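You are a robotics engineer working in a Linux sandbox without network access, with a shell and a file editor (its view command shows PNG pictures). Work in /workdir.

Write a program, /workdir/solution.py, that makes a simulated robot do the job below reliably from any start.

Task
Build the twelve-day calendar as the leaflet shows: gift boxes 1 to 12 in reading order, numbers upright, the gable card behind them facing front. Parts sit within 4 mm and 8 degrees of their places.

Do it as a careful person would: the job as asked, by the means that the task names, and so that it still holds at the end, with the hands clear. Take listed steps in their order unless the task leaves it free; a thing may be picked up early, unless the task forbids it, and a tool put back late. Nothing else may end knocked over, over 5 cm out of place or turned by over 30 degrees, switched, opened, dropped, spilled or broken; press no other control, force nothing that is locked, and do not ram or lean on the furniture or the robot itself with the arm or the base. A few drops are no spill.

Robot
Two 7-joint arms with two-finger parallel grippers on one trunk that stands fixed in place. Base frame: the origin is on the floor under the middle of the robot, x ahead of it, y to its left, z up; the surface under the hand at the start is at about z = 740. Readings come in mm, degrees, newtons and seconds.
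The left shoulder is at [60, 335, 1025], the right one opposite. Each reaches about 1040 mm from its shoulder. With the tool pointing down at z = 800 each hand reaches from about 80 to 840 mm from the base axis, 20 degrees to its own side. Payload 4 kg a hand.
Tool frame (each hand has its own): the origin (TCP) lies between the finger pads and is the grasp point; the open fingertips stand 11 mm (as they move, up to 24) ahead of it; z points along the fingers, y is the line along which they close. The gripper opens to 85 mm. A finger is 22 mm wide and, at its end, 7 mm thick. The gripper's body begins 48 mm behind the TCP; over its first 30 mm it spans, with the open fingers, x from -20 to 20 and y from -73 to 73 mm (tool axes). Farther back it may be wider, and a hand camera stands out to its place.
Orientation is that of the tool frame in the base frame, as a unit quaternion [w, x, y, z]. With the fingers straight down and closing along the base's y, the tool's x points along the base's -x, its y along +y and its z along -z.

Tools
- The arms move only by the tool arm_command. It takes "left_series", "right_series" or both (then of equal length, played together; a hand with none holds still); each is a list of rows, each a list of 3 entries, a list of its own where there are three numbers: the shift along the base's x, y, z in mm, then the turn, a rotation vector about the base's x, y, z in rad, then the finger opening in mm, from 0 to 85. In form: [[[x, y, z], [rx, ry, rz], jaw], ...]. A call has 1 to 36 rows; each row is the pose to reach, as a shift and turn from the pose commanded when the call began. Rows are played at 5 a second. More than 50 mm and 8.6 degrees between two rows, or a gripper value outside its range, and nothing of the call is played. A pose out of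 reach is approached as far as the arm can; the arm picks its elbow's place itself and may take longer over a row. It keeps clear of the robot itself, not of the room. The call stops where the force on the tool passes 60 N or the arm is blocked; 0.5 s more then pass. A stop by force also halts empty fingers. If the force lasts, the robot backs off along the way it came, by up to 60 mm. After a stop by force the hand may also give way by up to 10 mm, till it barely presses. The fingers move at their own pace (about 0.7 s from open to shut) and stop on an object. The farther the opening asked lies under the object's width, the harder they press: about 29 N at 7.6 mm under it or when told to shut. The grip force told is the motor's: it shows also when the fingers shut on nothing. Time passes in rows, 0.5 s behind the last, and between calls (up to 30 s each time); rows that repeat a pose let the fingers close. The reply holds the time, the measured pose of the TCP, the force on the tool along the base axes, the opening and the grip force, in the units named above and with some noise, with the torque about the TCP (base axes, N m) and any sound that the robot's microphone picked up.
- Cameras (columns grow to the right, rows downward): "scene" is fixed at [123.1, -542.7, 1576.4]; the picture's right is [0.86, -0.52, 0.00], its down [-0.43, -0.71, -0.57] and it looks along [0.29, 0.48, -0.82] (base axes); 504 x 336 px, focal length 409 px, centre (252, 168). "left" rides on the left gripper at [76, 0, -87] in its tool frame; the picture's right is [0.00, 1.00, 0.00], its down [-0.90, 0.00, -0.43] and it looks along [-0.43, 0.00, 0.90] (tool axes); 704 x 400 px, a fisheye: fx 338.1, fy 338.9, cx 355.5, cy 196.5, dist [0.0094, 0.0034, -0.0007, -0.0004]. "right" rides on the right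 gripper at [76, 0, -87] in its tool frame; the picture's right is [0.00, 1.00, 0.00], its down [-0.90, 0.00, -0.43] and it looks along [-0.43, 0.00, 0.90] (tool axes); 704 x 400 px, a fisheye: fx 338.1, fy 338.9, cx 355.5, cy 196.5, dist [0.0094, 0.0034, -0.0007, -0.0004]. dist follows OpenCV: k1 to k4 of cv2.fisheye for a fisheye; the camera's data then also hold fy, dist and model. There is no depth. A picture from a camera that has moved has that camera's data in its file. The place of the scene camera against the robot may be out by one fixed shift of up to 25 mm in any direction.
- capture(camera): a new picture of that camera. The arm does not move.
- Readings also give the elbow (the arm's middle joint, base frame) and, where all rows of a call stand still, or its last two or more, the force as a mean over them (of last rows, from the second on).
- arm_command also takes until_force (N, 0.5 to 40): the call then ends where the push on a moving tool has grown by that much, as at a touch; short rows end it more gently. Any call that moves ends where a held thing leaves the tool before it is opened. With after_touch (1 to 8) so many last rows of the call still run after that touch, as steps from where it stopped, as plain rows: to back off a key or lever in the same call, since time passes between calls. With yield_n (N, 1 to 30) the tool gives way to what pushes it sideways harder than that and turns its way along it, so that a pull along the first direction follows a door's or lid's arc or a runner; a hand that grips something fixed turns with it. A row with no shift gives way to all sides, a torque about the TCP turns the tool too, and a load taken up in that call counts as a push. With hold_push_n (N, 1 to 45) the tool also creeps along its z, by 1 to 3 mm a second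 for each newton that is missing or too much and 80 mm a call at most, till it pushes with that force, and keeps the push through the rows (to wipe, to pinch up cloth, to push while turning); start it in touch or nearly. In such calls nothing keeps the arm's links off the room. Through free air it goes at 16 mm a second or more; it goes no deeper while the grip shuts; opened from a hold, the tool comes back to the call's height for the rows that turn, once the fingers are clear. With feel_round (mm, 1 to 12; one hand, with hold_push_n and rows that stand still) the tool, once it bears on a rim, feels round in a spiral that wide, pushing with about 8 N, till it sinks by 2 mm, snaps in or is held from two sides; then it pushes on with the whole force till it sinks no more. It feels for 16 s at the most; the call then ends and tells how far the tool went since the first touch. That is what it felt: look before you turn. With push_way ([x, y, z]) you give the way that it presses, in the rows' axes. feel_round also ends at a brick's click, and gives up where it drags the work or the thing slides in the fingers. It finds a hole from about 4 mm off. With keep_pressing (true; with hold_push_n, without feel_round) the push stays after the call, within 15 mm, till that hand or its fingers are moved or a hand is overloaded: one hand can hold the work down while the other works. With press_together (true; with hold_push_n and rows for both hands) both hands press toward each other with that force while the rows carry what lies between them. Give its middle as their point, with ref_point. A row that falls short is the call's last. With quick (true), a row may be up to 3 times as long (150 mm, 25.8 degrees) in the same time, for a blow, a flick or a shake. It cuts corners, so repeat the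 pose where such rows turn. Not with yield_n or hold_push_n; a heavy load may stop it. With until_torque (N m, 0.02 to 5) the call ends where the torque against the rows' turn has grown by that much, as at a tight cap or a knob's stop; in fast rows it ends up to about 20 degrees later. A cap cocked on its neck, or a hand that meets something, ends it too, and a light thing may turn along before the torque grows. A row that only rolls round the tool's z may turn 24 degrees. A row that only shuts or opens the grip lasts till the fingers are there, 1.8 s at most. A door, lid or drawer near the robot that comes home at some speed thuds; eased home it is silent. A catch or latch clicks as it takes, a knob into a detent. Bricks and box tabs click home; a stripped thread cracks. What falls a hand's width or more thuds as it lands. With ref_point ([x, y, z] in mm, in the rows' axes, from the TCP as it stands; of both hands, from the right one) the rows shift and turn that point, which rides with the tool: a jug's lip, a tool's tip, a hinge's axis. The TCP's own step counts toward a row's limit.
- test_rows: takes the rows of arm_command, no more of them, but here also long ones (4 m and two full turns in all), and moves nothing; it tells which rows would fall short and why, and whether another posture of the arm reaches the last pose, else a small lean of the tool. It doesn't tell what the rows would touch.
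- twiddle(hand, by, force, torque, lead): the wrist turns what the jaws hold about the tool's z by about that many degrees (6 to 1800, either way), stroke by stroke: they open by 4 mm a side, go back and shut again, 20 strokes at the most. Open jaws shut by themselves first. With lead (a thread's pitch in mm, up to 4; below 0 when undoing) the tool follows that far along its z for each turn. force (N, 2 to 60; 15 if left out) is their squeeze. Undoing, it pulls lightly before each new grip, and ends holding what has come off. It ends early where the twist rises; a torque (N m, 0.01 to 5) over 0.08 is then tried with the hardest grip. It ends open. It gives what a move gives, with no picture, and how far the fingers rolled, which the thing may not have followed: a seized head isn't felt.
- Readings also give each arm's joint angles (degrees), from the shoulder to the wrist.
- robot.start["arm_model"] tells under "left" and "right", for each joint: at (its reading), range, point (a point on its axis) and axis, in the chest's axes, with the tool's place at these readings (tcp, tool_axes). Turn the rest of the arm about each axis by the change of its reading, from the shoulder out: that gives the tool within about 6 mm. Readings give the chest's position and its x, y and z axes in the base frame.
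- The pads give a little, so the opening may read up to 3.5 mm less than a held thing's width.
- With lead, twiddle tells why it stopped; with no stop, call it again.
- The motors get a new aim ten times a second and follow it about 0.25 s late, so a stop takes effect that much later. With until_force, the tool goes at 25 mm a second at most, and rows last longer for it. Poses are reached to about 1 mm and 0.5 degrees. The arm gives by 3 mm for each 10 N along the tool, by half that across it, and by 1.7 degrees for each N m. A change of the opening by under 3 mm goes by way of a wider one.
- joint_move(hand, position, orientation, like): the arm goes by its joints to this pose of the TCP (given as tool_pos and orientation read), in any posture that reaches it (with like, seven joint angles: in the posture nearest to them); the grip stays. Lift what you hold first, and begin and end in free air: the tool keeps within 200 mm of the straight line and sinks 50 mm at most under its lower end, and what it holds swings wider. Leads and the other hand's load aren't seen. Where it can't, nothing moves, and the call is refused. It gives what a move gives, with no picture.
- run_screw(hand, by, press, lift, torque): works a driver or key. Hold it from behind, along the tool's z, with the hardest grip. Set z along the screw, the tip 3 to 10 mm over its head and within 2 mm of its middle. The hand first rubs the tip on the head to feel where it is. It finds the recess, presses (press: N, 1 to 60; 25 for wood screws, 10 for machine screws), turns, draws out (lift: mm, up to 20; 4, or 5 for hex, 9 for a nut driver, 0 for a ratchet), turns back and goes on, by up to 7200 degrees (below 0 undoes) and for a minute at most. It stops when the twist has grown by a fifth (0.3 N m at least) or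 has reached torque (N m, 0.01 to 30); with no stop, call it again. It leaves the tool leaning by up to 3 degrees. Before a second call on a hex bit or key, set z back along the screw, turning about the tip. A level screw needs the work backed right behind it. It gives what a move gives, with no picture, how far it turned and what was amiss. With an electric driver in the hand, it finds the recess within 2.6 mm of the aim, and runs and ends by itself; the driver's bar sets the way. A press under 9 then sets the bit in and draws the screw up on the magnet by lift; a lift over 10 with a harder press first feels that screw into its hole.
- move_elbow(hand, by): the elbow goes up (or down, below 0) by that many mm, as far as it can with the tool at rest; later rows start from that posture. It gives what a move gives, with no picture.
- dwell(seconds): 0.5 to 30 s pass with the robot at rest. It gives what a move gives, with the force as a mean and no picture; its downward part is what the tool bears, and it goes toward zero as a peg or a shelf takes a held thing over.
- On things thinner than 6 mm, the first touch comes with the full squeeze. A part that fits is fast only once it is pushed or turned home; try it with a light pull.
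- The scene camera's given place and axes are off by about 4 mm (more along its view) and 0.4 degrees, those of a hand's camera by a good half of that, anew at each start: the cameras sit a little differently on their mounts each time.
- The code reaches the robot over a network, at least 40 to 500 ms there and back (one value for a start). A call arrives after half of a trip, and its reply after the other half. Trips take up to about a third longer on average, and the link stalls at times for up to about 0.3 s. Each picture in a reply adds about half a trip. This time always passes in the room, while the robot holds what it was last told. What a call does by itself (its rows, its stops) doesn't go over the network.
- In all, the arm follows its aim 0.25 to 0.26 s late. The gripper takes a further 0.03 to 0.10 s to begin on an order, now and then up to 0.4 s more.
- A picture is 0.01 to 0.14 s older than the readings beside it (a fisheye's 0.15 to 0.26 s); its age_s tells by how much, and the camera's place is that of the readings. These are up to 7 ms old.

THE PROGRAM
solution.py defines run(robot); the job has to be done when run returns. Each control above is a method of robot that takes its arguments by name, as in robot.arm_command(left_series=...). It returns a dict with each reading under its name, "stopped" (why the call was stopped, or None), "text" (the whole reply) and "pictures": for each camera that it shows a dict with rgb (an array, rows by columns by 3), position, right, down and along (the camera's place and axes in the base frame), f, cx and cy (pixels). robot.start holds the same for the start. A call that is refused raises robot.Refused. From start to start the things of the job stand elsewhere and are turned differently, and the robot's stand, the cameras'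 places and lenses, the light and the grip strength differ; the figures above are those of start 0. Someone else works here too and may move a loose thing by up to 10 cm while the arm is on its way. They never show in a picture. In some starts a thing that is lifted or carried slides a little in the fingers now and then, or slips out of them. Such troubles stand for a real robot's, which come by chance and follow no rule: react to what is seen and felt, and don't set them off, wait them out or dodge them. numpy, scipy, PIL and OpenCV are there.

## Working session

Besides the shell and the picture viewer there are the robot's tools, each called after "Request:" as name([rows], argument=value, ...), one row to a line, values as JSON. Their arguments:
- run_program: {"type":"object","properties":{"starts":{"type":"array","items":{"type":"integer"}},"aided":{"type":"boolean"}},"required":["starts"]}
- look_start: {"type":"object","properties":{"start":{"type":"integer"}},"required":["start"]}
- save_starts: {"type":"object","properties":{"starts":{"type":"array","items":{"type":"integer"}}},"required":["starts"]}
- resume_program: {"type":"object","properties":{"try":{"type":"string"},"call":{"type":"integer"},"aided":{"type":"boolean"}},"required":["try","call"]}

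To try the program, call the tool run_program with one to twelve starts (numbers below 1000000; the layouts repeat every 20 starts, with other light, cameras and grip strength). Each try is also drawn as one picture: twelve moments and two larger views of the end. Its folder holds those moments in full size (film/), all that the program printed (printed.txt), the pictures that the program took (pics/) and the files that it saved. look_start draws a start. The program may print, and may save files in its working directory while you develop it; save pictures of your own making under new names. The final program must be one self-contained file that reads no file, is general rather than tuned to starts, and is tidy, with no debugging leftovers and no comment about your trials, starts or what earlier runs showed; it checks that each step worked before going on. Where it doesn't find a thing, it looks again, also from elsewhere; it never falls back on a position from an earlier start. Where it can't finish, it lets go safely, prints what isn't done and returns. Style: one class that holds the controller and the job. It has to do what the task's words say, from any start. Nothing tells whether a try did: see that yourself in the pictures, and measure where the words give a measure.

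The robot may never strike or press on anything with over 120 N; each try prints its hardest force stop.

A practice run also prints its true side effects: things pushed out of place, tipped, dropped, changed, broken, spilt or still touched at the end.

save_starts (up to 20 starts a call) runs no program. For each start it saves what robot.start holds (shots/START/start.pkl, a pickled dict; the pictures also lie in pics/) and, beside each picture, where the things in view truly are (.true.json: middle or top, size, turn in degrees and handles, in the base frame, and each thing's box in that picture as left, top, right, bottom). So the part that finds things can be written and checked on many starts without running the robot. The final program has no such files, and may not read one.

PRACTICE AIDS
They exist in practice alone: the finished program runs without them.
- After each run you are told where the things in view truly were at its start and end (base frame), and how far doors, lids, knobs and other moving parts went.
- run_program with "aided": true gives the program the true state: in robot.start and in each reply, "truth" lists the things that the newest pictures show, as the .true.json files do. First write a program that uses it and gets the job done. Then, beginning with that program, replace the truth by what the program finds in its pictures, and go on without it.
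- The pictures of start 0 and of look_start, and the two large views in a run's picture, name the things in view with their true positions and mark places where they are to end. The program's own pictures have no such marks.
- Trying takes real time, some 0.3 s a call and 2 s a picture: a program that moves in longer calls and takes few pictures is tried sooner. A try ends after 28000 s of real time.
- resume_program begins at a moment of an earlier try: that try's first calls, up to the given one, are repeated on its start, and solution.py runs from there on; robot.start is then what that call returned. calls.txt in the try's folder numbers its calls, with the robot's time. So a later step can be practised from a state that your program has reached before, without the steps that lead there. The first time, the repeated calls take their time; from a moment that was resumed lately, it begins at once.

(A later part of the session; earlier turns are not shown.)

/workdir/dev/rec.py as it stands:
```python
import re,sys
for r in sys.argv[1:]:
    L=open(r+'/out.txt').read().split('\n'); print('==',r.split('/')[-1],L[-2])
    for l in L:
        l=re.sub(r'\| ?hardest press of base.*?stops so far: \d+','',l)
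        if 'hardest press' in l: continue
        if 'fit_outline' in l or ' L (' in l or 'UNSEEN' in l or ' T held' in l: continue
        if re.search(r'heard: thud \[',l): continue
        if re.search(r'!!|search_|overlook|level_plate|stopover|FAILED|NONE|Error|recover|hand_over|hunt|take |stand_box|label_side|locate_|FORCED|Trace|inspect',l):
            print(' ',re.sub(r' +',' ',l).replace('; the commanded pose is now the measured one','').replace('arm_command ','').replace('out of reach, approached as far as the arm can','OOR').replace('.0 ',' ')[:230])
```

```bash
cd /workdir; for s in 24 31 35; do python3 dev/rec.py runs/022_start$s | grep "==\|!!\|False\|level_plate\|FAILED\|overlook\|NONE\|label_side\|hand_over T" | cut -c1-175; done;  python3 dev/rec.py runs/022_start32 | grep -v "hunt 4 200\|grasp take" | cut -c1-150
```

```text
== 022_start24 real time 1654 s
   !! #108 stopped in row 1 (left hand): the held thing left the tool [[369.0, 284.1, 819.0], [319.5, -380.3, 1030.1]]
  #202 426s label_side [446.9 -302.6 768.2 18.2 88.9 113.8] tilt 90.43
  #217 465s hand_over True left
  #327 682s label_side [488.7 -189 782.8 -98 47.6 33.5] tilt 55.77
  #344 723s hand_over True right
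  #464 955s label_side [526.6 -47.8 822.7 164.8 1.3 0.5] tilt 1.38
== 022_start31 real time 2027 s
   !! #109 stopped in row 11 (left hand): the held thing left the tool [[441.0, -30.7, 915.8], [319.9, -380.1, 1029.8]]
  #155 346s hand_over True left
  #241 518s label_side [397.7 -368.1 767.7 -97.7 1.6 -177.0] tilt 176.58
  #256 552s hand_over True left
  #283 616s label_side [351.3 88.4 770.8 -82.8 -0.1 -179.6] tilt 179.60
  #298 653s hand_over True right
  #325 718s label_side [330.9 -91.7 767.9 4.1 0.5 89.8] tilt 89.77
  #342 758s hand_over True right
  #560 1162s label_side [425.3 -9.7 806.3 -85.7 0.4 0.7] tilt 0.80
  #674 1383s label_side [438.9 -132 790.6 -83 56.9 1.7] tilt 56.88
  #691 1422s hand_over True right
== 022_start35 real time 1842 s
  #136 299s pick_box 1 right [-90 0.0] [567.9 -132.8 792 -93.6 0 0.0] NONE
  #212 443s label_side [452.6 13.5 767.8 85.1 -88.8 -163.2] tilt 91.13
  #227 481s hand_over True right
  #334 681s label_side [529.5 -14.8 767.5 97.8 -86.4 126.2] tilt 92.11
  #351 723s hand_over True right
  #514 1027s label_side [483.1 72.9 795 -2 0 -32.5] tilt 32.54
  #626 1228s label_side [592.8 -20.2 766.7 79.6 3.2 89.4] tilt 89.44
  #643 1270s hand_over True right
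== 022_start32 real time 2239 s
  #142 284s FORCED DROP 2 row 10 of 14
  #144 288s search_box 2
  #177 340s recover_box 2 [623.5 87.4 884.9]
  #200 390s hunt 4 45 [590.6 19.7 805.7 116.6 89.9 6.4] 0.60 TRUE gift box err [-0.4 0.7 0.7] tilt 0 yaw -69.00
  #200 390s label_side [590.6 19.7 805.7 -69.7 0.1 -0.0] tilt 0.10
  #205 403s take lift_box left [590.6 19.7 838.6 110.3 -0.1 0.0] 44.50 60 True 41.90
  #211 417s stand_box [450 230 769 88.9 0 0.0] tilt 0.00
  #252 485s FORCED DROP 4 row 3 of 6
  #254 488s search_box 4
  #259 498s recover_box 4 [624.3 -48.9 792.0]
  #282 549s hunt 4 45 [613.7 -60 788.3 -93.5 -43.9 53.3] 0.63 TRUE gift box err [-0.3 0 0.3] tilt 56 yaw -91.00
  #282 549s label_side [613.7 -60 788.3 -93.5 -43.9 -36.7] tilt 54.75
  #320 610s FORCED DROP 7 row 7 of 12
  #322 614s search_box 7
  #355 668s recover_box 7 [575.2 45.4 883.3]
  #380 721s hunt 4 45 [612.8 -62.2 785.3 -90.4 -42 46.8] 0.64 TRUE gift box err [-0.2 0.8 0.3] tilt 58 yaw -92.00
  #380 721s label_side [612.8 -62.2 785.3 -90.4 -42 -43.2] tilt 57.16
  #402 758s FORCED DROP 9 row 7 of 10
  #404 762s search_box 9
  #429 802s recover_box 9 [527.7 144.2 882.9]
  #452 851s hunt 4 45 [518.3 82 805.8 -0.4 -0.8 0.3] 0.57 TRUE gift box err [-0.7 -0 0.8] tilt 0 yaw -92.00
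  #452 851s label_side [518.3 82 805.8 -90.4 0.3 0.8] tilt 0.86
  #457 864s take lift_box left [517.9 81.8 838.7 89.6 -0.3 -0.8] 44.50 60 True 42.50
  #463 879s stand_box [450 230 769 88.7 0 0.0] tilt 0.00
  #498 932s pick_box 11 left [0 0.0] [568.6 -105.1 792 -92 0 0.0] NONE
  #505 940s FORCED DROP 11 row 1 of 5
  #507 943s search_box 11
  #534 982s recover_box 11 [525.3 47.4 884.7]
  #559 1036s hunt 4 45 [518.7 -66.9 766.9 -141.1 -0.2 2.2] 0.50 TRUE gift box err [-68.3 7.1 -2.1] tilt 0 yaw -116.00
  #559 1036s label_side [518.7 -66.9 766.9 -51.1 -2.2 89.8] tilt 89.80
  #566 1053s take lift_box left [521.3 -69.9 799.3 128.9 -11.8 0.2] 44.50 60 True 45.00
  #572 1064s stand_box [430 50 769 -92 0 90.0] tilt 90.00
  #594 1111s hunt 4 45 [429 50 767.1 -52.8 89.1 -141.7] 0.68 TRUE long divider err [-121 -21 0.1] tilt 0 yaw -92.00
  #594 1111s label_side [429 50 767.1 -91 -0.7 90.6] tilt 90.56
  #599 1124s take lift_box left [428.7 50.4 799.9 89 0.7 -0.6] 44.50 60 True 45.30
  #605 1137s grasp hand_over right [0.1 -0.2 1.5 0.1 -0.3 -0.2] 44.50 43.40 [-0.2 -0.2 1.0] True
  #609 1145s hand_over True right
  #614 1156s stand_box [430 -10 769 -2 0 -0.0] tilt 0.00
  #662 1230s search_box 7
  #691 1277s recover_box 7 [580.9 70.9 746.0]
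  #716 1330s hunt 4 45 [622 23.4 770 97.2 -63.9 -91.5] 0.36 TRUE gift box err [-2 -22.6 -5.0] tilt 0 yaw -92.00
  #744 1372s hunt 18 450 [559.3 -191.7 768.7 -83 -0.5 0.9] 0.57 TRUE gift box err [-1.7 0.3 -0.3] tilt 180 yaw 96.00
  #755 1407s hunt 4 45 [560 -191.5 770.9 5.2 1 -0.2] 0.56 TRUE gift box err [-1 0.5 1.9] tilt 180 yaw 96.00
  #755 1407s label_side [560 -191.5 770.9 5.2 1 179.8] tilt 179.00
  #760 1420s take lift_box right [560.5 -191.3 803.8 95.2 0.2 1.0] 44.50 60 True 42.50
  #766 1434s grasp hand_over left [-0.1 0.2 1 -0 -0.2 0.1] 44.50 42.10 [1.5 -0.1 1.1] True
  #770 1443s hand_over True left
  #775 1457s stand_box [430 50 769 88.7 -90 0.0] tilt 90.00
  #797 1503s hunt 4 45 [429.5 49.5 766.3 178.8 1.2 0.2] 0.67 TRUE gift box err [-0.5 0.5 -0.7] tilt 90 yaw -1.00
  #797 1503s label_side [429.5 49.5 766.3 -1.2 -1.2 89.8] tilt 89.81
  #802 1516s take lift_box left [428.9 49.6 799.1 88.8 0.2 -1.2] 44.50 60 True 41.70
  #808 1526s grasp hand_over right [0.8 -0.7 0.7 -0.1 0.2 -0.3] 44.50 42.80 [-0.2 0.6 0.2] True
  #812 1536s hand_over True right
  #817 1548s stand_box [430 -10 769 88.7 0 -0.0] tilt 0.00
  #855 1617s inspect ()
```

View /workdir/runs/022_start32/film.png

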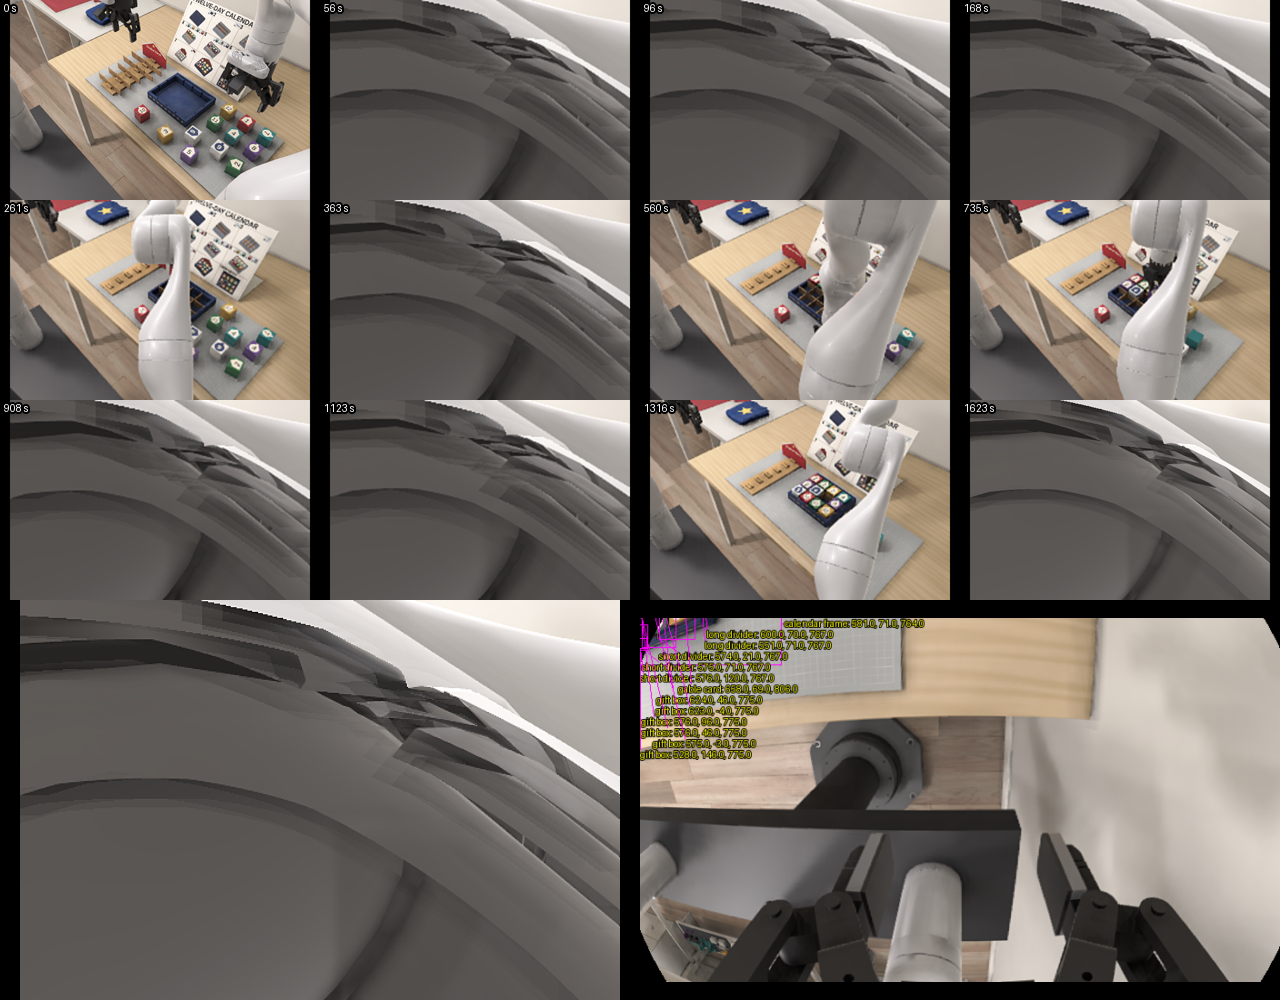

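```bash
cd /workdir; ls; wc -l src/*.py; ls runs | tail -8
```

```text
__pycache__
dev
mk.sh
pics
runs
shots
solution.py
src
start0
view
  242 src/a_head.py
  402 src/b_see.py
  262 src/c_move.py
  551 src/d_job.py
  176 src/e_hunt.py
  153 src/f_rescue.py
   54 src/g_main.py
 1840 total
021_start26
021_start28
021_start29
021_start30
022_start24
022_start31
022_start32
022_start35
```

```bash
cd /workdir; cat src/a_head.py src/b_see.py
```

```text
"""Builds the twelve-day calendar: dividers, numbered gift boxes, gable card.

Poses are 4x4 matrices in the base frame (mm, degrees). A hand's pose has z up along the
hand, the fingers closing along y and the camera on its -x side. A part's pose has x along
the reading direction and y toward the calendar's back. Its origin is the middle of the
underside (frame, dividers, card) or of the labelled top (boxes).
"""
import copy
from contextlib import suppress
from functools import partial
from itertools import product
from types import SimpleNamespace

import cv2
import numpy as np
from scipy.ndimage import gaussian_filter1d
from scipy.optimize import linear_sum_assignment
from scipy.spatial.transform import Rotation

# Robot.
HANDS = ('left', 'right')
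SHOULDER = {'left': np.array([60., 335., 1025.]), 'right': np.array([60., -335., 1025.])}
WRIST, ARM_REACH, WRIST_TURN = 310., 722., 160.
UPPER_ARM, FOREARM = 420., 314.
CAMERA = np.array([-75.6, 0., 87.1])
TOOL_DOWN = np.diag([-1., 1., -1.])
PARK = {'left': [320, 470, 1030], 'right': [320, -380, 1030]}
PARK_JOINTS = [0, 0, 0, 110, 0, 70, 0]
CRUISE = 900.
SIDE = {'left': 1, 'right': -1}
OTHER = {'left': 'right', 'right': 'left'}
TIP_BY_OPENING = ([0, 20, 44, 56, 70, 85], [24., 23.8, 21.8, 19.9, 16.2, 10.8])

# Kit, as the leaflet shows it.
TABLE_Z, MAT_Z = 740., 746.
FLOOR, RIM, FRAME_X, FRAME_Y = 6., 36., 105.5, 87.
PITCH, GRID_Y, CARD_SLOT_Y = 49., -6., 77.5
CELL, DEPTH = 46., RIM - FLOOR
BOX, BOX_HEIGHT = 43., 46.
CUBE, CUBE_WIDTH = 22., 44.5
BOX_GRIP, BOX_HOVER = 11., 60.
RACK_PITCH, RACK_BOARD, RACK_X, RACK_Y = 50., 12., 40., 140.
RACK_ORDER = ('short', 'short', 'short', 'long', 'long', 'card')
CARD = RACK_ORDER.index('card')
PLATE_OUTLINE = {
    'long': [(100, 0), (102, 2), (102, 30)],
    'short': [(75, 0), (77, 2), (77, 30)],
    'card': [(78, 0), (80, 2), (80, 62), (0, 108)],
}
PINCH_ALONG = {'long': (25, -25, 50, 70), 'short': (0, 25, 50), 'card': (0,)}
PINCH_DEPTH = {'long': 15, 'short': 15, 'card': 28}
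NOTCHES = {'long': ((-49, 0, 49), 8), 'short': ((-24.5, 24.5), -8)}
NAMES = {'long': 'long divider', 'short': 'short divider', 'card': 'gable card'}
BOX_COLOUR = dict(enumerate(
    'red green yellow teal purple white teal purple white red green yellow'.split(), 1))
HUE = {'red': 356., 'wood': 35., 'yellow': 43., 'green': 134., 'teal': 183., 'purple': 266.}
HOUSE = [(0, 19.5), (17.8, 4.2), (15.6, 4.2), (15.6, -16.8), (-15.6, -16.8), (-15.6, 4.2),
         (-17.8, 4.2)]
BAUBLE = [(4, 18.2),
          *((15.5 * np.sin(a), 15.5 * np.cos(a) - 3) for a in np.linspace(.26, 6.023, 38)),
          (-4, 18.2)]
DIGIT_STROKES = {
    '0': [[0, 7, 3, 6, 4.3, 2, 4.3, -2, 3, -6, 0, -7, -3, -6, -4.3, -2, -4.3, 2, -3, 6, 0, 7]],
    '1': [[-4.3, 4, .3, 7, .3, -7], [-4.3, -7, 5, -7]],
    '2': [[-4.2, 4, -2.7, 6.3, 0, 7, 2.8, 6.3, 4, 3.7, 3, 1, -2.5, -3.7, -4.3, -7, 4.7, -7]],
    '3': [[-4.2, 4.3, -2.5, 6.5, 0, 7, 2.8, 6.3, 3.9, 3.8, 2.6, 1.2, -1, .3, 3, -.8, 4.3, -3.6,
           3, -6.3, 0, -7, -2.8, -6.4, -4.4, -4]],
    '4': [[2.6, -7.3, 2.6, 7, -4.8, -3.6, 5.2, -3.6]],
    '5': [[3.9, 7, -3.3, 7, -3.8, .3, 0, 2, 3, 1, 4.3, -2.4, 3, -6, 0, -7, -2.8, -6.4, -4.3, -4.3]],
    '6': [[3.8, 5, 2.3, 6.7, 0, 7, -2.9, 5.3, -4.1, 0, -3.2, -5, 0, -7, 3, -6, 4.3, -2.6, 3, .9,
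           0, 1.9, -3.9, -.8]],
    '7': [[-4.5, 7, 4.3, 7, 1, 1.5, -.8, -3, -1.3, -7.3]],
    '8': [[0, .4, -3, 1.6, -3.9, 4, -2.7, 6.4, 0, 7.1, 2.7, 6.4, 3.9, 4, 3, 1.6, 0, .4, -3.2, -.9,
           -4.3, -3.5, -3, -6.3, 0, -7.1, 3, -6.3, 4.3, -3.5, 3.2, -.9, 0, .4]],
    '9': [[-3.8, -5, -2.3, -6.7, 0, -7, 2.9, -5.3, 4.1, 0, 3.2, 5, 0, 7, -3, 6, -4.3, 2.6, -3, -.9,
           0, -1.9, 3.9, .8]],
}

# Raster of the height map: its corner, rows and columns, and step.
MAP_CORNER, MAP_SIZE, MAP_STEP = np.array([100., -800.]), (800, 500), 2.

# Spread of the expected pose for a fit: x, y, z, yaw, pitch, roll.
FIXED = 1e-3
ON_TABLE = (20, 20, FIXED, 10, FIXED, FIXED)
NEARLY_STILL = (2, 2, FIXED, 1, FIXED, FIXED)
FALLEN = (4, 4, 4, 5, 5, 8)


def pose(x=0., y=0., z=0., yaw=0., pitch=0., roll=0.):
    matrix = np.eye(4)
    matrix[:3, :3] = Rotation.from_euler('ZYX', [yaw, pitch, roll], degrees=True).as_matrix()
    matrix[:3, 3] = x, y, z
    return matrix


def coords(matrix):
    """x, y, z, yaw, pitch and roll of a pose."""
    return np.r_[matrix[:3, 3], Rotation.from_matrix(matrix[:3, :3]).as_euler('ZYX', degrees=True)]


def offset(base, other):
    """The coordinates of one pose in the axes of another."""
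    return coords(np.linalg.inv(base) @ other)


def placed(matrix, points):
    return np.asarray(points, float) @ matrix[:3, :3].T + matrix[:3, 3]


def wrap(angle):
    return (angle + 180.) % 360. - 180.


def grid(xs, ys, zs=(0.,)):
    return np.array(list(product(xs, ys, zs)), float)


def solve(residual, spread, scale, start=None, steps=5):
    """Robust Gauss-Newton with a zero-mean prior; gives the solution and its residuals."""
    spread = np.array(spread, float)
    x = np.zeros(len(spread)) if start is None else start.copy()
    free = np.flatnonzero(spread > FIXED)
    for _ in range(steps):
        r = residual(x)
        slope = np.stack([(residual(x + .1 * np.eye(len(x))[i]) - r) / .1 for i in free], 1)
        weighted = slope.T / (scale ** 2 + r ** 2)
        prior = 1 / spread[free] ** 2
        gradient = weighted @ r + prior * x[free]
        x[free] -= np.linalg.solve(weighted @ slope + np.diag(prior), gradient)
    return x, residual(x)


def apart(a, b):
    """The distance between the origins of two poses in the level plane."""
    return np.linalg.norm(a[:2, 3] - b[:2, 3])


def tilt(matrix):
    return np.degrees(np.arccos(np.clip(matrix[2, 2], -1, 1)))


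def solid(corners, material):
    """A convex shape, seen by its silhouette."""
    return SimpleNamespace(corners=np.array(corners, float), edges=None, material=material)


def mirrored(outline, ys):
    return [(side * x, y, z) for x, z in outline for side in (-1, 1) for y in ys]


def label(number):
    """The house or bauble on a box's lid, as edges that run clockwise."""
    corners = np.pad(HOUSE if number <= 6 else BAUBLE, ((0, 0), (0, 1)))
    edges = np.stack([corners, np.roll(corners, -1, 0)], 1)
    edges = edges[np.linalg.norm(edges[:, 0] - edges[:, 1], axis=1) > 2.3]
    return SimpleNamespace(corners=corners, edges=edges,
                           material='dark' if BOX_COLOUR[number] == 'white' else 'pale')


def block(x, y, top, bottom=0.):
    return grid((-x, x), (-y, y), (bottom, top))


def figure(faces, colour):
    """What is looked for when a part has fallen: faces round its middle, and their colour.

    A face is an axis, its distance along that axis, and its corners in the two other axes.
    It stands for the opposite face as well. Its edges become points with outward directions.
    """
    points, outward, axes = [], [], []
    for axis, distance, corners in faces:
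        ring = np.insert(np.array(corners, float), axis, distance, axis=1)
        for a, b in zip(ring, np.roll(ring, -1, 0)):
            count = int(np.linalg.norm(b - a) / 20) + 1
            normal = np.cross(b - a, np.eye(3)[axis]) / np.linalg.norm(b - a)
            points += [a + (b - a) * (k + .5) / count for k in range(count)]
            outward += [normal * np.sign(normal @ (a - ring.mean(0)))] * count
            axes += [axis] * count
    return SimpleNamespace(points=np.array(points), outward=np.array(outward), axes=np.array(axes),
                           half=np.abs(points).max(0), colour=colour)


def rectangle(x, y):
    return [(-x, -y), (x, -y), (x, y), (-x, y)]


FRAME = solid(grid((-FRAME_X, FRAME_X), (-FRAME_Y, FRAME_Y), (0, RIM)), 'blue')
PLATE = {kind: solid(mirrored(outline, (-1.5, 1.5)), 'wood')
         for kind, outline in PLATE_OUTLINE.items()}
CARD_FACE = solid(mirrored(((78, 0), (80, 2), (80, 54), (0, 99.5)), (-1.5,)), 'red')
CARD_GABLE = SimpleNamespace(edges=np.array([[(-78, -1.5, 55.1), (0, -1.5, 99.5)],
                                             [(0, -1.5, 99.5), (78, -1.5, 55.1)]]), material='red')
LABEL = {number: label(number) for number in BOX_COLOUR}
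CARD_PLACE = pose(0, CARD_SLOT_Y, FLOOR)
CARD_TOP = np.array([(x, 0, 108 - 46 * abs(x) / 80) for x in range(-80, 81, 10)])
BOX_CORNERS = grid((-BOX / 2, BOX / 2), (-BOX / 2, BOX / 2), (-BOX_HEIGHT, 0))
BOX_ABOVE_RIM = grid((-BOX / 2, BOX / 2), (-BOX / 2, BOX / 2), (DEPTH - BOX_HEIGHT, 0))
BOX_FOOT = SimpleNamespace(edges=np.array([grid((-21.2,), (-17, 17), (-BOX_HEIGHT,))] * 2),
                           material=None)
LID_POINTS = grid(np.arange(-19.5, 20), np.arange(-19.5, 20))
CUBE_TURNS = [pose(0, 0, 0, 0, pitch, roll) @ pose(yaw=yaw) for yaw in range(0, 360, 90)
              for pitch, roll in ((0, 0), (0, 90), (0, 180), (0, -90), (90, 0), (-90, 0))]
BOX_FIGURE = {number: figure([(axis, CUBE, rectangle(CUBE, CUBE)) for axis in range(3)], colour)
              for number, colour in BOX_COLOUR.items()}
PLATE_FIGURES = {
    'long': [figure([(1, 1.5, rectangle(102, 15))], 'wood')],
    'short': [figure([(1, 1.5, rectangle(77, 15))], 'wood')],
    'card': [figure([(1, 1.5, [(-80, -54), (80, -54), (80, eaves), (0, eaves + 46), (-80, eaves)])],
                    colour) for eaves, colour in ((0, 'red'), (8, 'wood'))],
}
# Points on a hand's camera and wrist.
HAND_BODY = np.vstack([CAMERA + grid(*[np.linspace(-28, 28, 8)] * 2, (-18, 35)),
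                       *(placed(pose(yaw=yaw), grid((50,), (0,), range(80, 320, 20)))
                         for yaw in range(0, 360, 15))])
# Where a hand holds a part out to the other one: the two lean apart at a right angle.
MEETING = {hand: pose(470, 0, 910, 180, 0, 45 * SIDE[hand]) for hand in HANDS}


class Calendar:
    """The controller of both arms and the job."""

    def __init__(self, robot):
        self.robot = robot
        self.state = robot.start
        self.aim = {hand: self.hand_pose(hand) for hand in HANDS}
        self.jaw = {hand: 85. for hand in HANDS}
        self.mount = {hand: np.zeros(6) for hand in HANDS}
        self.white = {}
        self.labels = {number: self.draw_label(number) for number in BOX_COLOUR}
        self.label_bank = self.turned_labels()
        self.frame = None
        self.rack = None
        self.boxes = {}
        self.racked = set(range(len(RACK_ORDER)))
        self.seated = set()
        self.walls = {(0, 0), (0, 4), (1, 0), (1, 3)}
        self.load = None
        self.last_held = None
        self.misses = []
        self.work_area = None
        self.active = None

    # ------------------------------------------------------------------ pictures

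    def shoot(self, hand):
        self.state = {**self.state, **self.robot.capture(camera=hand)}
        return self.view_of(hand, self.state['pictures'][hand])

    def view_of(self, hand, picture):
        """A picture with its camera model and a mask of the pixels that show the room."""
        given = np.eye(4)
        axes = np.array([picture['right'], picture['down'], picture['along']]).T
        given[:3, :3] = Rotation.from_matrix(axes).as_matrix()
        given[:3, 3] = picture['position']
        view = SimpleNamespace(
            hand=hand, given=given, eye=given @ pose(*self.mount[hand]),
            tool=self.hand_pose(hand),
            rgb=picture['rgb'].astype(np.float32), dist=picture['dist'],
            focal=np.array([picture['f'], picture['fy']]),
            centre=np.array([picture['cx'], picture['cy']]))
        rows, columns = np.indices(view.rgb.shape[:2])
        in_lens = np.hypot(columns - view.centre[0], rows - view.centre[1]) < 345
        view.free = in_lens.astype(np.uint8)
        view.free[[0, 1, -2, -1]] = 0
        half = self.state[hand + '_grip_width'] / 2
        tip = -self.tip(2 * half)
        for side in (-1, 1):
            pad = grid((-12, 12), (side * half, side * (half + 8)), (tip, tip + 38))
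            back = grid((-10, 10), (side * (half + 5), side * (half + 17)), (tip + 34,))
            knuckle = grid((-21, 21), (side * (half + 1), side * (half + 30)), (tip + 38,))
            root = grid((-21, 21), (side * 8, side * 73), (62,))
            self.hide(view, placed(view.tool, np.vstack([pad, back])), 3)
            self.hide(view, placed(view.tool, np.vstack([knuckle, root])))
        self.hide(view, placed(view.tool, grid((-21, 21), (-30, 30), (48, 62))))
        if hand not in self.white:
            self.white[hand] = self.neutral_colour(view)
        view.rgb /= self.white[hand]
        return view

    def neutral_colour(self, view):
        """The camera's colour cast, from the least coloured part of the work area."""
        colours, seen = self.colours(view, grid(range(300, 700, 6), range(-400, 400, 6), (MAT_Z,)))
        colours = colours[seen & (colours.min(1) > 60) & (colours.max(1) < 250)]
        white = np.ones(3, np.float32)
        if len(colours) < 200:
            return white
        for _ in range(3):
            tint = np.ptp(np.log(colours / white), axis=1)
            grey = colours[tint <= np.percentile(tint, 30)]
            white = np.median(grey / grey.mean(1, keepdims=True), axis=0)
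        return white

    def hide(self, view, corners, margin=6):
        """Masks a convex body out of a view."""
        ring = self.outline(view, corners)
        steps = np.linspace(0, 1, 8, endpoint=False)[:, None]
        border = np.vstack([corners[a] + steps * (corners[b] - corners[a])
                            for a, b in zip(ring, np.roll(ring, -1))])
        polygon = [self.project(view, border).round().astype(np.int32)]
        cv2.fillPoly(view.free, polygon, 0)
        cv2.polylines(view.free, polygon, True, 0, 2 * margin)

    @staticmethod
    def project(view, points):
        local = (points - view.eye[:3, 3]) @ view.eye[:3, :3]
        radius = np.hypot(local[..., 0], local[..., 1]) + 1e-9
        angle = np.minimum(np.arctan2(radius, local[..., 2]), 1.7)
        bent = angle * np.polyval([*view.dist[::-1], 1.], angle ** 2)
        return local[..., :2] * (bent / radius)[..., None] * view.focal + view.centre

    @staticmethod
    def pixels(view, spots):
        """Interpolated colours at picture coordinates, and which of them show the room."""
        height, width = view.free.shape
        u = np.clip(spots[..., 0], 0, width - 1.001)
        v = np.clip(spots[..., 1], 0, height - 1.001)
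        i, j = v.astype(int), u.astype(int)
        a, b = (v - i)[..., None], (u - j)[..., None]
        upper = view.rgb[i, j] * (1 - b) + view.rgb[i, j + 1] * b
        lower = view.rgb[i + 1, j] * (1 - b) + view.rgb[i + 1, j + 1] * b
        seen = (view.free[i, j] > 0) & (u == spots[..., 0]) & (v == spots[..., 1])
        return upper * (1 - a) + lower * a, seen

    def colours(self, view, points):
        return self.pixels(view, self.project(view, points))

    @staticmethod
    def likeness(colours, material):
        """How much each colour looks like a material, from 0 to 1."""
        red, green, blue = np.moveaxis(np.log(colours + 4.), -1, 0)
< truncated lines 331-364 >
...umn, row) = cv2.minMaxLoc(response)
            if score > best[0]:
                best = (score, pose(*plan[row, column], yaw))
        return best[1], best[0]

    # ------------------------------------------------------------------ outlines

    @staticmethod
    def outline(view, corners):
        """The corners on a convex body's outline, in order round it."""
        rays = corners - view.eye[:3, 3]
        rays /= np.linalg.norm(rays, axis=1, keepdims=True)
        ahead = rays.mean(0) / np.linalg.norm(rays.mean(0))
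        across = np.cross(view.eye[:3, 1], ahead)
        flat = rays @ np.stack([across, np.cross(ahead, across)], 1)
        flat /= np.maximum(rays @ ahead, 1e-2)[:, None]
        return cv2.convexHull(1000 * flat.astype(np.float32), returnPoints=False).ravel()

    def trace(self, view, where, shape, reach):
        """Looks across the expected outline of a shape for the place where its material ends.

        Gives the outline's points (part axes), where they were seen, the outward directions
        in the picture, and how many points were in view.
        """
        edges = shape.edges
        if edges is None:
            ring = shape.corners[self.outline(view, placed(where, shape.corners))]
            edges = np.stack([ring, np.roll(ring, -1, 0)], 1)
        lengths = np.linalg.norm(np.diff(self.project(view, placed(where, edges)), axis=1), axis=2)
        counts = np.maximum(lengths.ravel() // 4, 1).astype(int)
        along = np.concatenate([(np.arange(count) + 1) / (count + 1) for count in counts])
        first, last = np.moveaxis(np.repeat(edges, counts, 0), 1, 0)
        points = first + along[:, None] * (last - first)
        spots = self.project(view, placed(where, points))
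        tangent = self.project(view, placed(where, points + .001 * (last - first))) - spots
        tangent /= np.linalg.norm(tangent, axis=1, keepdims=True) + 1e-12
        normal = tangent[:, ::-1] * [1, -1]
        steps = np.arange(-reach - 3, reach + 3.1, .5)
        colours, seen = self.pixels(view, spots[:, None] + steps[:, None] * normal[:, None])
        change = np.linalg.norm(gaussian_filter1d(colours, 1.5, axis=1, order=1), axis=2)
        ends = np.ones_like(change)
        if shape.material:
            like = self.likeness(colours, shape.material)
            ends = np.clip(np.roll(like, 4, 1) - np.roll(like, -5, 1), 0, 1)
        peak = (change >= np.roll(change, 1, 1)) & (change > np.roll(change, -1, 1))
        usable = peak & np.roll(seen, 4, 1) & np.roll(seen, -5, 1) & (np.abs(steps) <= reach)
        score = change * ends * usable * (1 - .4 * np.abs(steps) / reach)
        k, i = score.argmax(1).clip(1, len(steps) - 2), np.arange(len(points))
        before, top, after = change[i, k - 1], change[i, k], change[i, k + 1]
        shift = steps[k] + .25 * (before - after) / np.minimum(before - 2 * top + after, -1e-6)
        found = (score[i, k] > .8) & (ends[i, k] > .4)
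        in_view = seen[:, np.abs(steps) <= 2.5].all(1).sum()
        return points[found], (spots + shift[:, None] * normal)[found], normal[found], in_view

    def misfit(self, view, where, traced):
        points, seen_at, normal, _ = traced
        return ((self.project(view, placed(where, points)) - seen_at) * normal).sum(1)

    def support(self, views, where, shapes):
        """How many points of some outlines agree with a pose, and how many are in view."""
        agree = in_view = 0
        for view, shape in product(views, shapes):
            traced = self.trace(view, where, shape, 2)
            agree += (np.abs(self.misfit(view, where, traced)) < 1.2).sum()
            in_view += traced[3]
        return agree, in_view

    def fit_outline(self, views, where, shapes, spread, reaches=(12, 6, 3)):
        """Fits a part's pose to its outline; gives it and the share of the outline that agrees."""
        x = np.zeros(7)
        pairs = list(product(views, shapes))
        for reach in reaches:
            traced = [self.trace(view, where @ pose(*x[:6]), part, reach) for view, part in pairs]

            def residual(x):
                return np.concatenate([self.misfit(view, where @ pose(*x[:6]), t)
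                                       for (view, _), t in zip(pairs, traced)]) + x[6]

            x, errors = solve(residual, [*spread, .1], reach / 5, x)
        share = (np.abs(errors) < 1.2).sum() / max(sum(t[3] for t in traced), 30)
        return where @ pose(*x[:6]), share

    def fit_mounts(self, views, hand):
        """Finds how a camera sits on its hand from views of the frame from several sides."""
        x, frame = np.zeros(13), self.frame
        spread = [20, 20, FIXED, 10, FIXED, FIXED, 2.5, 2.5, 2.5, .08, .15, .15, .2]

        def seat(x):
            for view in views:
                view.eye = view.given @ pose(*x[6:12])
            return frame @ pose(*x[:6])

        for reach in (14, 7, 3):
            traced = [self.trace(view, seat(x), FRAME, reach) for view in views]

            def residual(x):
                where = seat(x)
                return np.concatenate([self.misfit(view, where, t)
                                       for view, t in zip(views, traced)]) + x[12]

            x, errors = solve(residual, spread, reach / 5, x)
        if (np.abs(errors) < 1.2).sum() < .65 * sum(t[3] for t in traced):
            return False
        self.frame, self.mount[hand] = seat(x), x[6:12]
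        return True

    def face_front(self, views, frame):
        """Of a frame pose and its half turn, the one with the card slot at the back."""
        along = np.arange(-70, 71, 7.)
        slot_ys = np.array([GRID_Y - PITCH / 2, GRID_Y + PITCH / 2])
        dark = np.vstack([grid(along, (CARD_SLOT_Y + 1.5,), (RIM,)),
                          grid((-100, 100), slot_ys, (RIM,))])
        light = np.vstack([grid(along, (69,), (RIM,)), grid((-100, 100), -slot_ys, (RIM,))])

        def contrast(where):
            total = 0.
            for view in views:
                a, seen_a = self.colours(view, placed(where, light))
                b, seen_b = self.colours(view, placed(where, dark))
                step = np.log((a[:, 2] + 4) / (b[:, 2] + 4))
                total += np.clip(step, -.4, .4)[seen_a & seen_b].sum()
            return total

        return max((frame, frame @ pose(yaw=180)), key=contrast)

    def spot_frame(self, views):
        rim = np.vstack([grid(np.linspace(-98, 98, 40), (-81, 81)),
                         grid((-100, 100), np.linspace(-80, 80, 32))])
        frame, score = self.search(views, 'blue', MAT_Z + .7 * RIM, rim, rim * [1.2, 1.24, 1])
        frame[2, 3] = MAT_Z
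        return frame if score > .5 else None

    def spot_rack(self, views, slots):
        """The rack with parts in the given slots; its origin is under the middle of its row."""
        inside = [grid((-15, 0, 15), np.arange(-135, 120, 10.))]
        outside = [grid((-65, -55, 55, 65), np.arange(-150, 101, RACK_PITCH))]
        for slot in slots:
            half = PLATE_OUTLINE[RACK_ORDER[slot]][1][0]
            y = (slot - 2.5) * RACK_PITCH
            if RACK_ORDER[slot] != 'card':
                xs = np.arange(45, half - 3, 3.)
                inside.append(grid(np.r_[xs, -xs], (y,)))
                outside.append(grid((-half - 14, -half - 8, half + 8, half + 14), (y,)))
        rack, score = self.search(views, 'wood', MAT_Z + RACK_BOARD + 15, np.vstack(inside),
                                  np.vstack(outside))
        rack[2, 3] = MAT_Z + RACK_BOARD
        return rack if score > .5 else None

    # ------------------------------------------------------------------ labels

    @staticmethod
    def draw_label(number, scale=8):
        """A box's label and its number as two layers, 64 mm square at 4 pixels a mm."""
        def cells(points):
            return ((np.reshape(points, (-1, 2)) + 32) * scale * 16 - 8).round().astype(np.int32)

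        shape, digits = np.zeros((2, 64 * scale, 64 * scale), np.uint8)
        if number <= 6:
            cv2.fillPoly(shape, [cells(HOUSE)], 255, shift=4)
        else:
            turn = np.linspace(0, 2 * np.pi, 60)
            cv2.fillPoly(shape, [cells(15.55 * np.c_[np.cos(turn), np.sin(turn)] + [0, -3])], 255,
                         shift=4)
            cv2.fillPoly(shape, [cells([-4, 8, -4, 18.2, 4, 18.2, 4, 8])], 255, shift=4)
        text = str(number)
        size = 1. if len(text) == 1 else .9
        for k, digit in enumerate(text):
            middle = [(k - (len(text) - 1) / 2) * 11.8, -4]
            strokes = [cells(np.reshape(s, (-1, 2)) * size + middle) for s in DIGIT_STROKES[digit]]
            cv2.polylines(digits, strokes, False, 255, round(2.3 * size * scale), shift=4)
        layers = np.dstack([shape, digits]).astype(np.float32) / 255
        return cv2.resize(layers, (256, 256), interpolation=cv2.INTER_AREA)

    def label_layers(self, number, points, blur):
        layers = cv2.GaussianBlur(self.labels[number], (0, 0), 4 * blur)
        spots = np.float32((points[..., :2] + 32) * 4 - .5).reshape(-1, points.shape[-2], 2)
        return cv2.remap(layers, spots, None, cv2.INTER_LINEAR).reshape(*points.shape[:-1], 2)

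    def turned_labels(self):
        """Unit patterns of every label on a disc, for turns in steps of 6 degrees."""
        square = self.floor_plan((0, 0), (21, 21), 1.5, 0.)
        disc = np.hypot(square[..., 0], square[..., 1]) <= 21.1
        turned = np.stack([placed(pose(yaw=-yaw), square[disc]) for yaw in range(0, 360, 6)])
        bank = np.stack([self.label_layers(n, turned, .9) @ [1., -1.] for n in BOX_COLOUR])
        bank -= bank.mean(-1, keepdims=True)
        return disc, (bank / np.linalg.norm(bank, axis=-1, keepdims=True)).astype(np.float32)

    def read_lid(self, view, where, number):
        """How well a lid shows a label (at most 1), and its shades: body, label, number."""
        colours, seen = self.colours(view, placed(where, LID_POINTS))
        terms = np.c_[np.ones(len(LID_POINTS)), self.label_layers(number, LID_POINTS, .6),
                      LID_POINTS[:, :2] / 20][seen]
        if seen.mean() < .7:
            return 0., None
        shades = np.linalg.lstsq(terms, colours[seen], rcond=None)[0]
        pattern = (terms[:, 1:3] @ shades[1:3]).var(0).sum()
        return pattern / (pattern + (colours[seen] - terms @ shades).var(0).sum() + 30), shades

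    @staticmethod
    def colour_match(shades, number):
        """How well a lid's fitted shades (body, label, number) suit a box, from 0 to 1."""
        body, label = shades[0], shades[0] + shades[1]
        if (BOX_COLOUR[number] == 'white') != (label.sum() < body.sum()):
            return 0.
        if BOX_COLOUR[number] == 'white':
            return 1.
        red, green, blue = body / np.maximum(label, 1) * [1., 1., .95]
        hue = np.degrees(np.arctan2(np.sqrt(3) * (green - blue), 2 * red - green - blue))
        return float(np.exp(-(wrap(hue - HUE[BOX_COLOUR[number]]) / 45) ** 2))

    def spot_boxes(self, view, height=MAT_Z + BOX_HEIGHT):
        """The upright boxes in a view, each with its pose and its score for every number."""
        disc, bank = self.label_bank
        span = min(1.25 * (view.eye[2, 3] - height), 420)
        plan = self.floor_plan(view.eye[:2, 3], (span, span), 1.5, height)
        colours, seen = self.colours(view, plan)
        pale = cv2.GaussianBlur(colours.min(-1).astype(np.float32), (0, 0), .5)
        area = disc.astype(np.float32)
        mean = cv2.filter2D(pale, -1, area / area.sum())
        energy = cv2.filter2D(pale ** 2, -1, area) - area.sum() * mean ** 2
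        strength = np.zeros_like(pale)
        for pattern in (*bank[:6, ::3].mean(0), *bank[6:, ::3].mean(0)):
            kernel = np.zeros_like(area)
            kernel[disc] = pattern / np.linalg.norm(pattern)
            strength = np.maximum(strength, np.abs(cv2.filter2D(pale, -1, kernel)))
        strength /= np.sqrt(np.maximum(energy, 0) + area.sum() * 8 ** 2)
        strength *= cv2.filter2D(seen.astype(np.float32), -1, area / area.sum(),
                                 borderType=cv2.BORDER_CONSTANT) > .97
        windows = np.lib.stride_tricks.sliding_window_view(np.pad(pale, 16, 'edge'), disc.shape)
        signs = np.array([-1. if colour == 'white' else 1. for colour in BOX_COLOUR.values()])
        found = []
        for _ in range(30):
            _, best, _, (column, row) = cv2.minMaxLoc(strength)
            if best < .6:
                break
            cv2.circle(strength, (column, row), 8, 0, -1)
            patches = windows[row:row + 5, column:column + 5][..., disc].reshape(-1, disc.sum())
            patches = patches - patches.mean(1, keepdims=True)
            fits = bank @ (patches / np.linalg.norm(patches, axis=1, keepdims=True)).T
            fits *= signs[:, None, None]
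            index, turn, shift = np.unravel_index(fits.argmax(), fits.shape)
            if fits.max() < .68:
                continue
            centre = plan[row, column] + 1.5 * np.array([shift % 5 - 2, shift // 5 - 2, 0])
            where, share = self.fit_outline([view], pose(*centre, 6. * turn), [LABEL[index + 1]],
                                            (3, 3, FIXED, 3, FIXED, FIXED), (4, 2))
            match, shades = self.read_lid(view, where, index + 1)
            if match < .65:
                continue
            cv2.circle(strength, (column, row), 22, 0, -1)
            reading = fits.max((1, 2)) - fits.max()
            scores = {n: match * self.colour_match(shades, n) * np.exp(6 * reading[n - 1])
                      for n in BOX_COLOUR}
            found.append(SimpleNamespace(where=where, scores=scores))
        return found

    def name_boxes(self, views, height=MAT_Z + BOX_HEIGHT):
        """Numbers and poses of the loose boxes in some views, each number given once."""
        places, taken = [], [self.boxes[n] for n in self.seated]
        for box in sorted((box for view in views for box in self.spot_boxes(view, height)),
                          key=lambda box: -max(box.scores.values())):
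            if all(apart(where, box.where) > 30 for where in taken + [p.where for p in places]):
                places.append(box)
        loose = [n for n in BOX_COLOUR if n not in self.seated]
        table = np.reshape([[place.scores[n] for n in loose] for place in places], (-1, len(loose)))
        return {loose[k]: places[i].where for i, k in zip(*linear_sum_assignment(-table))
                if table[i, k] > .4}

    # ------------------------------------------------------------------ readings

    def hand_pose(self, hand):
        w, x, y, z = self.state[hand + '_orientation']
        matrix = pose(*self.state[hand + '_tool_pos'])
        matrix[:3, :3] = Rotation.from_quat([x, y, z, w]).as_matrix() @ TOOL_DOWN
        return matrix

    @staticmethod
    def tip(opening):
        """How far the fingertips stand ahead of the TCP."""
        return float(np.interp(opening, *TIP_BY_OPENING))
```

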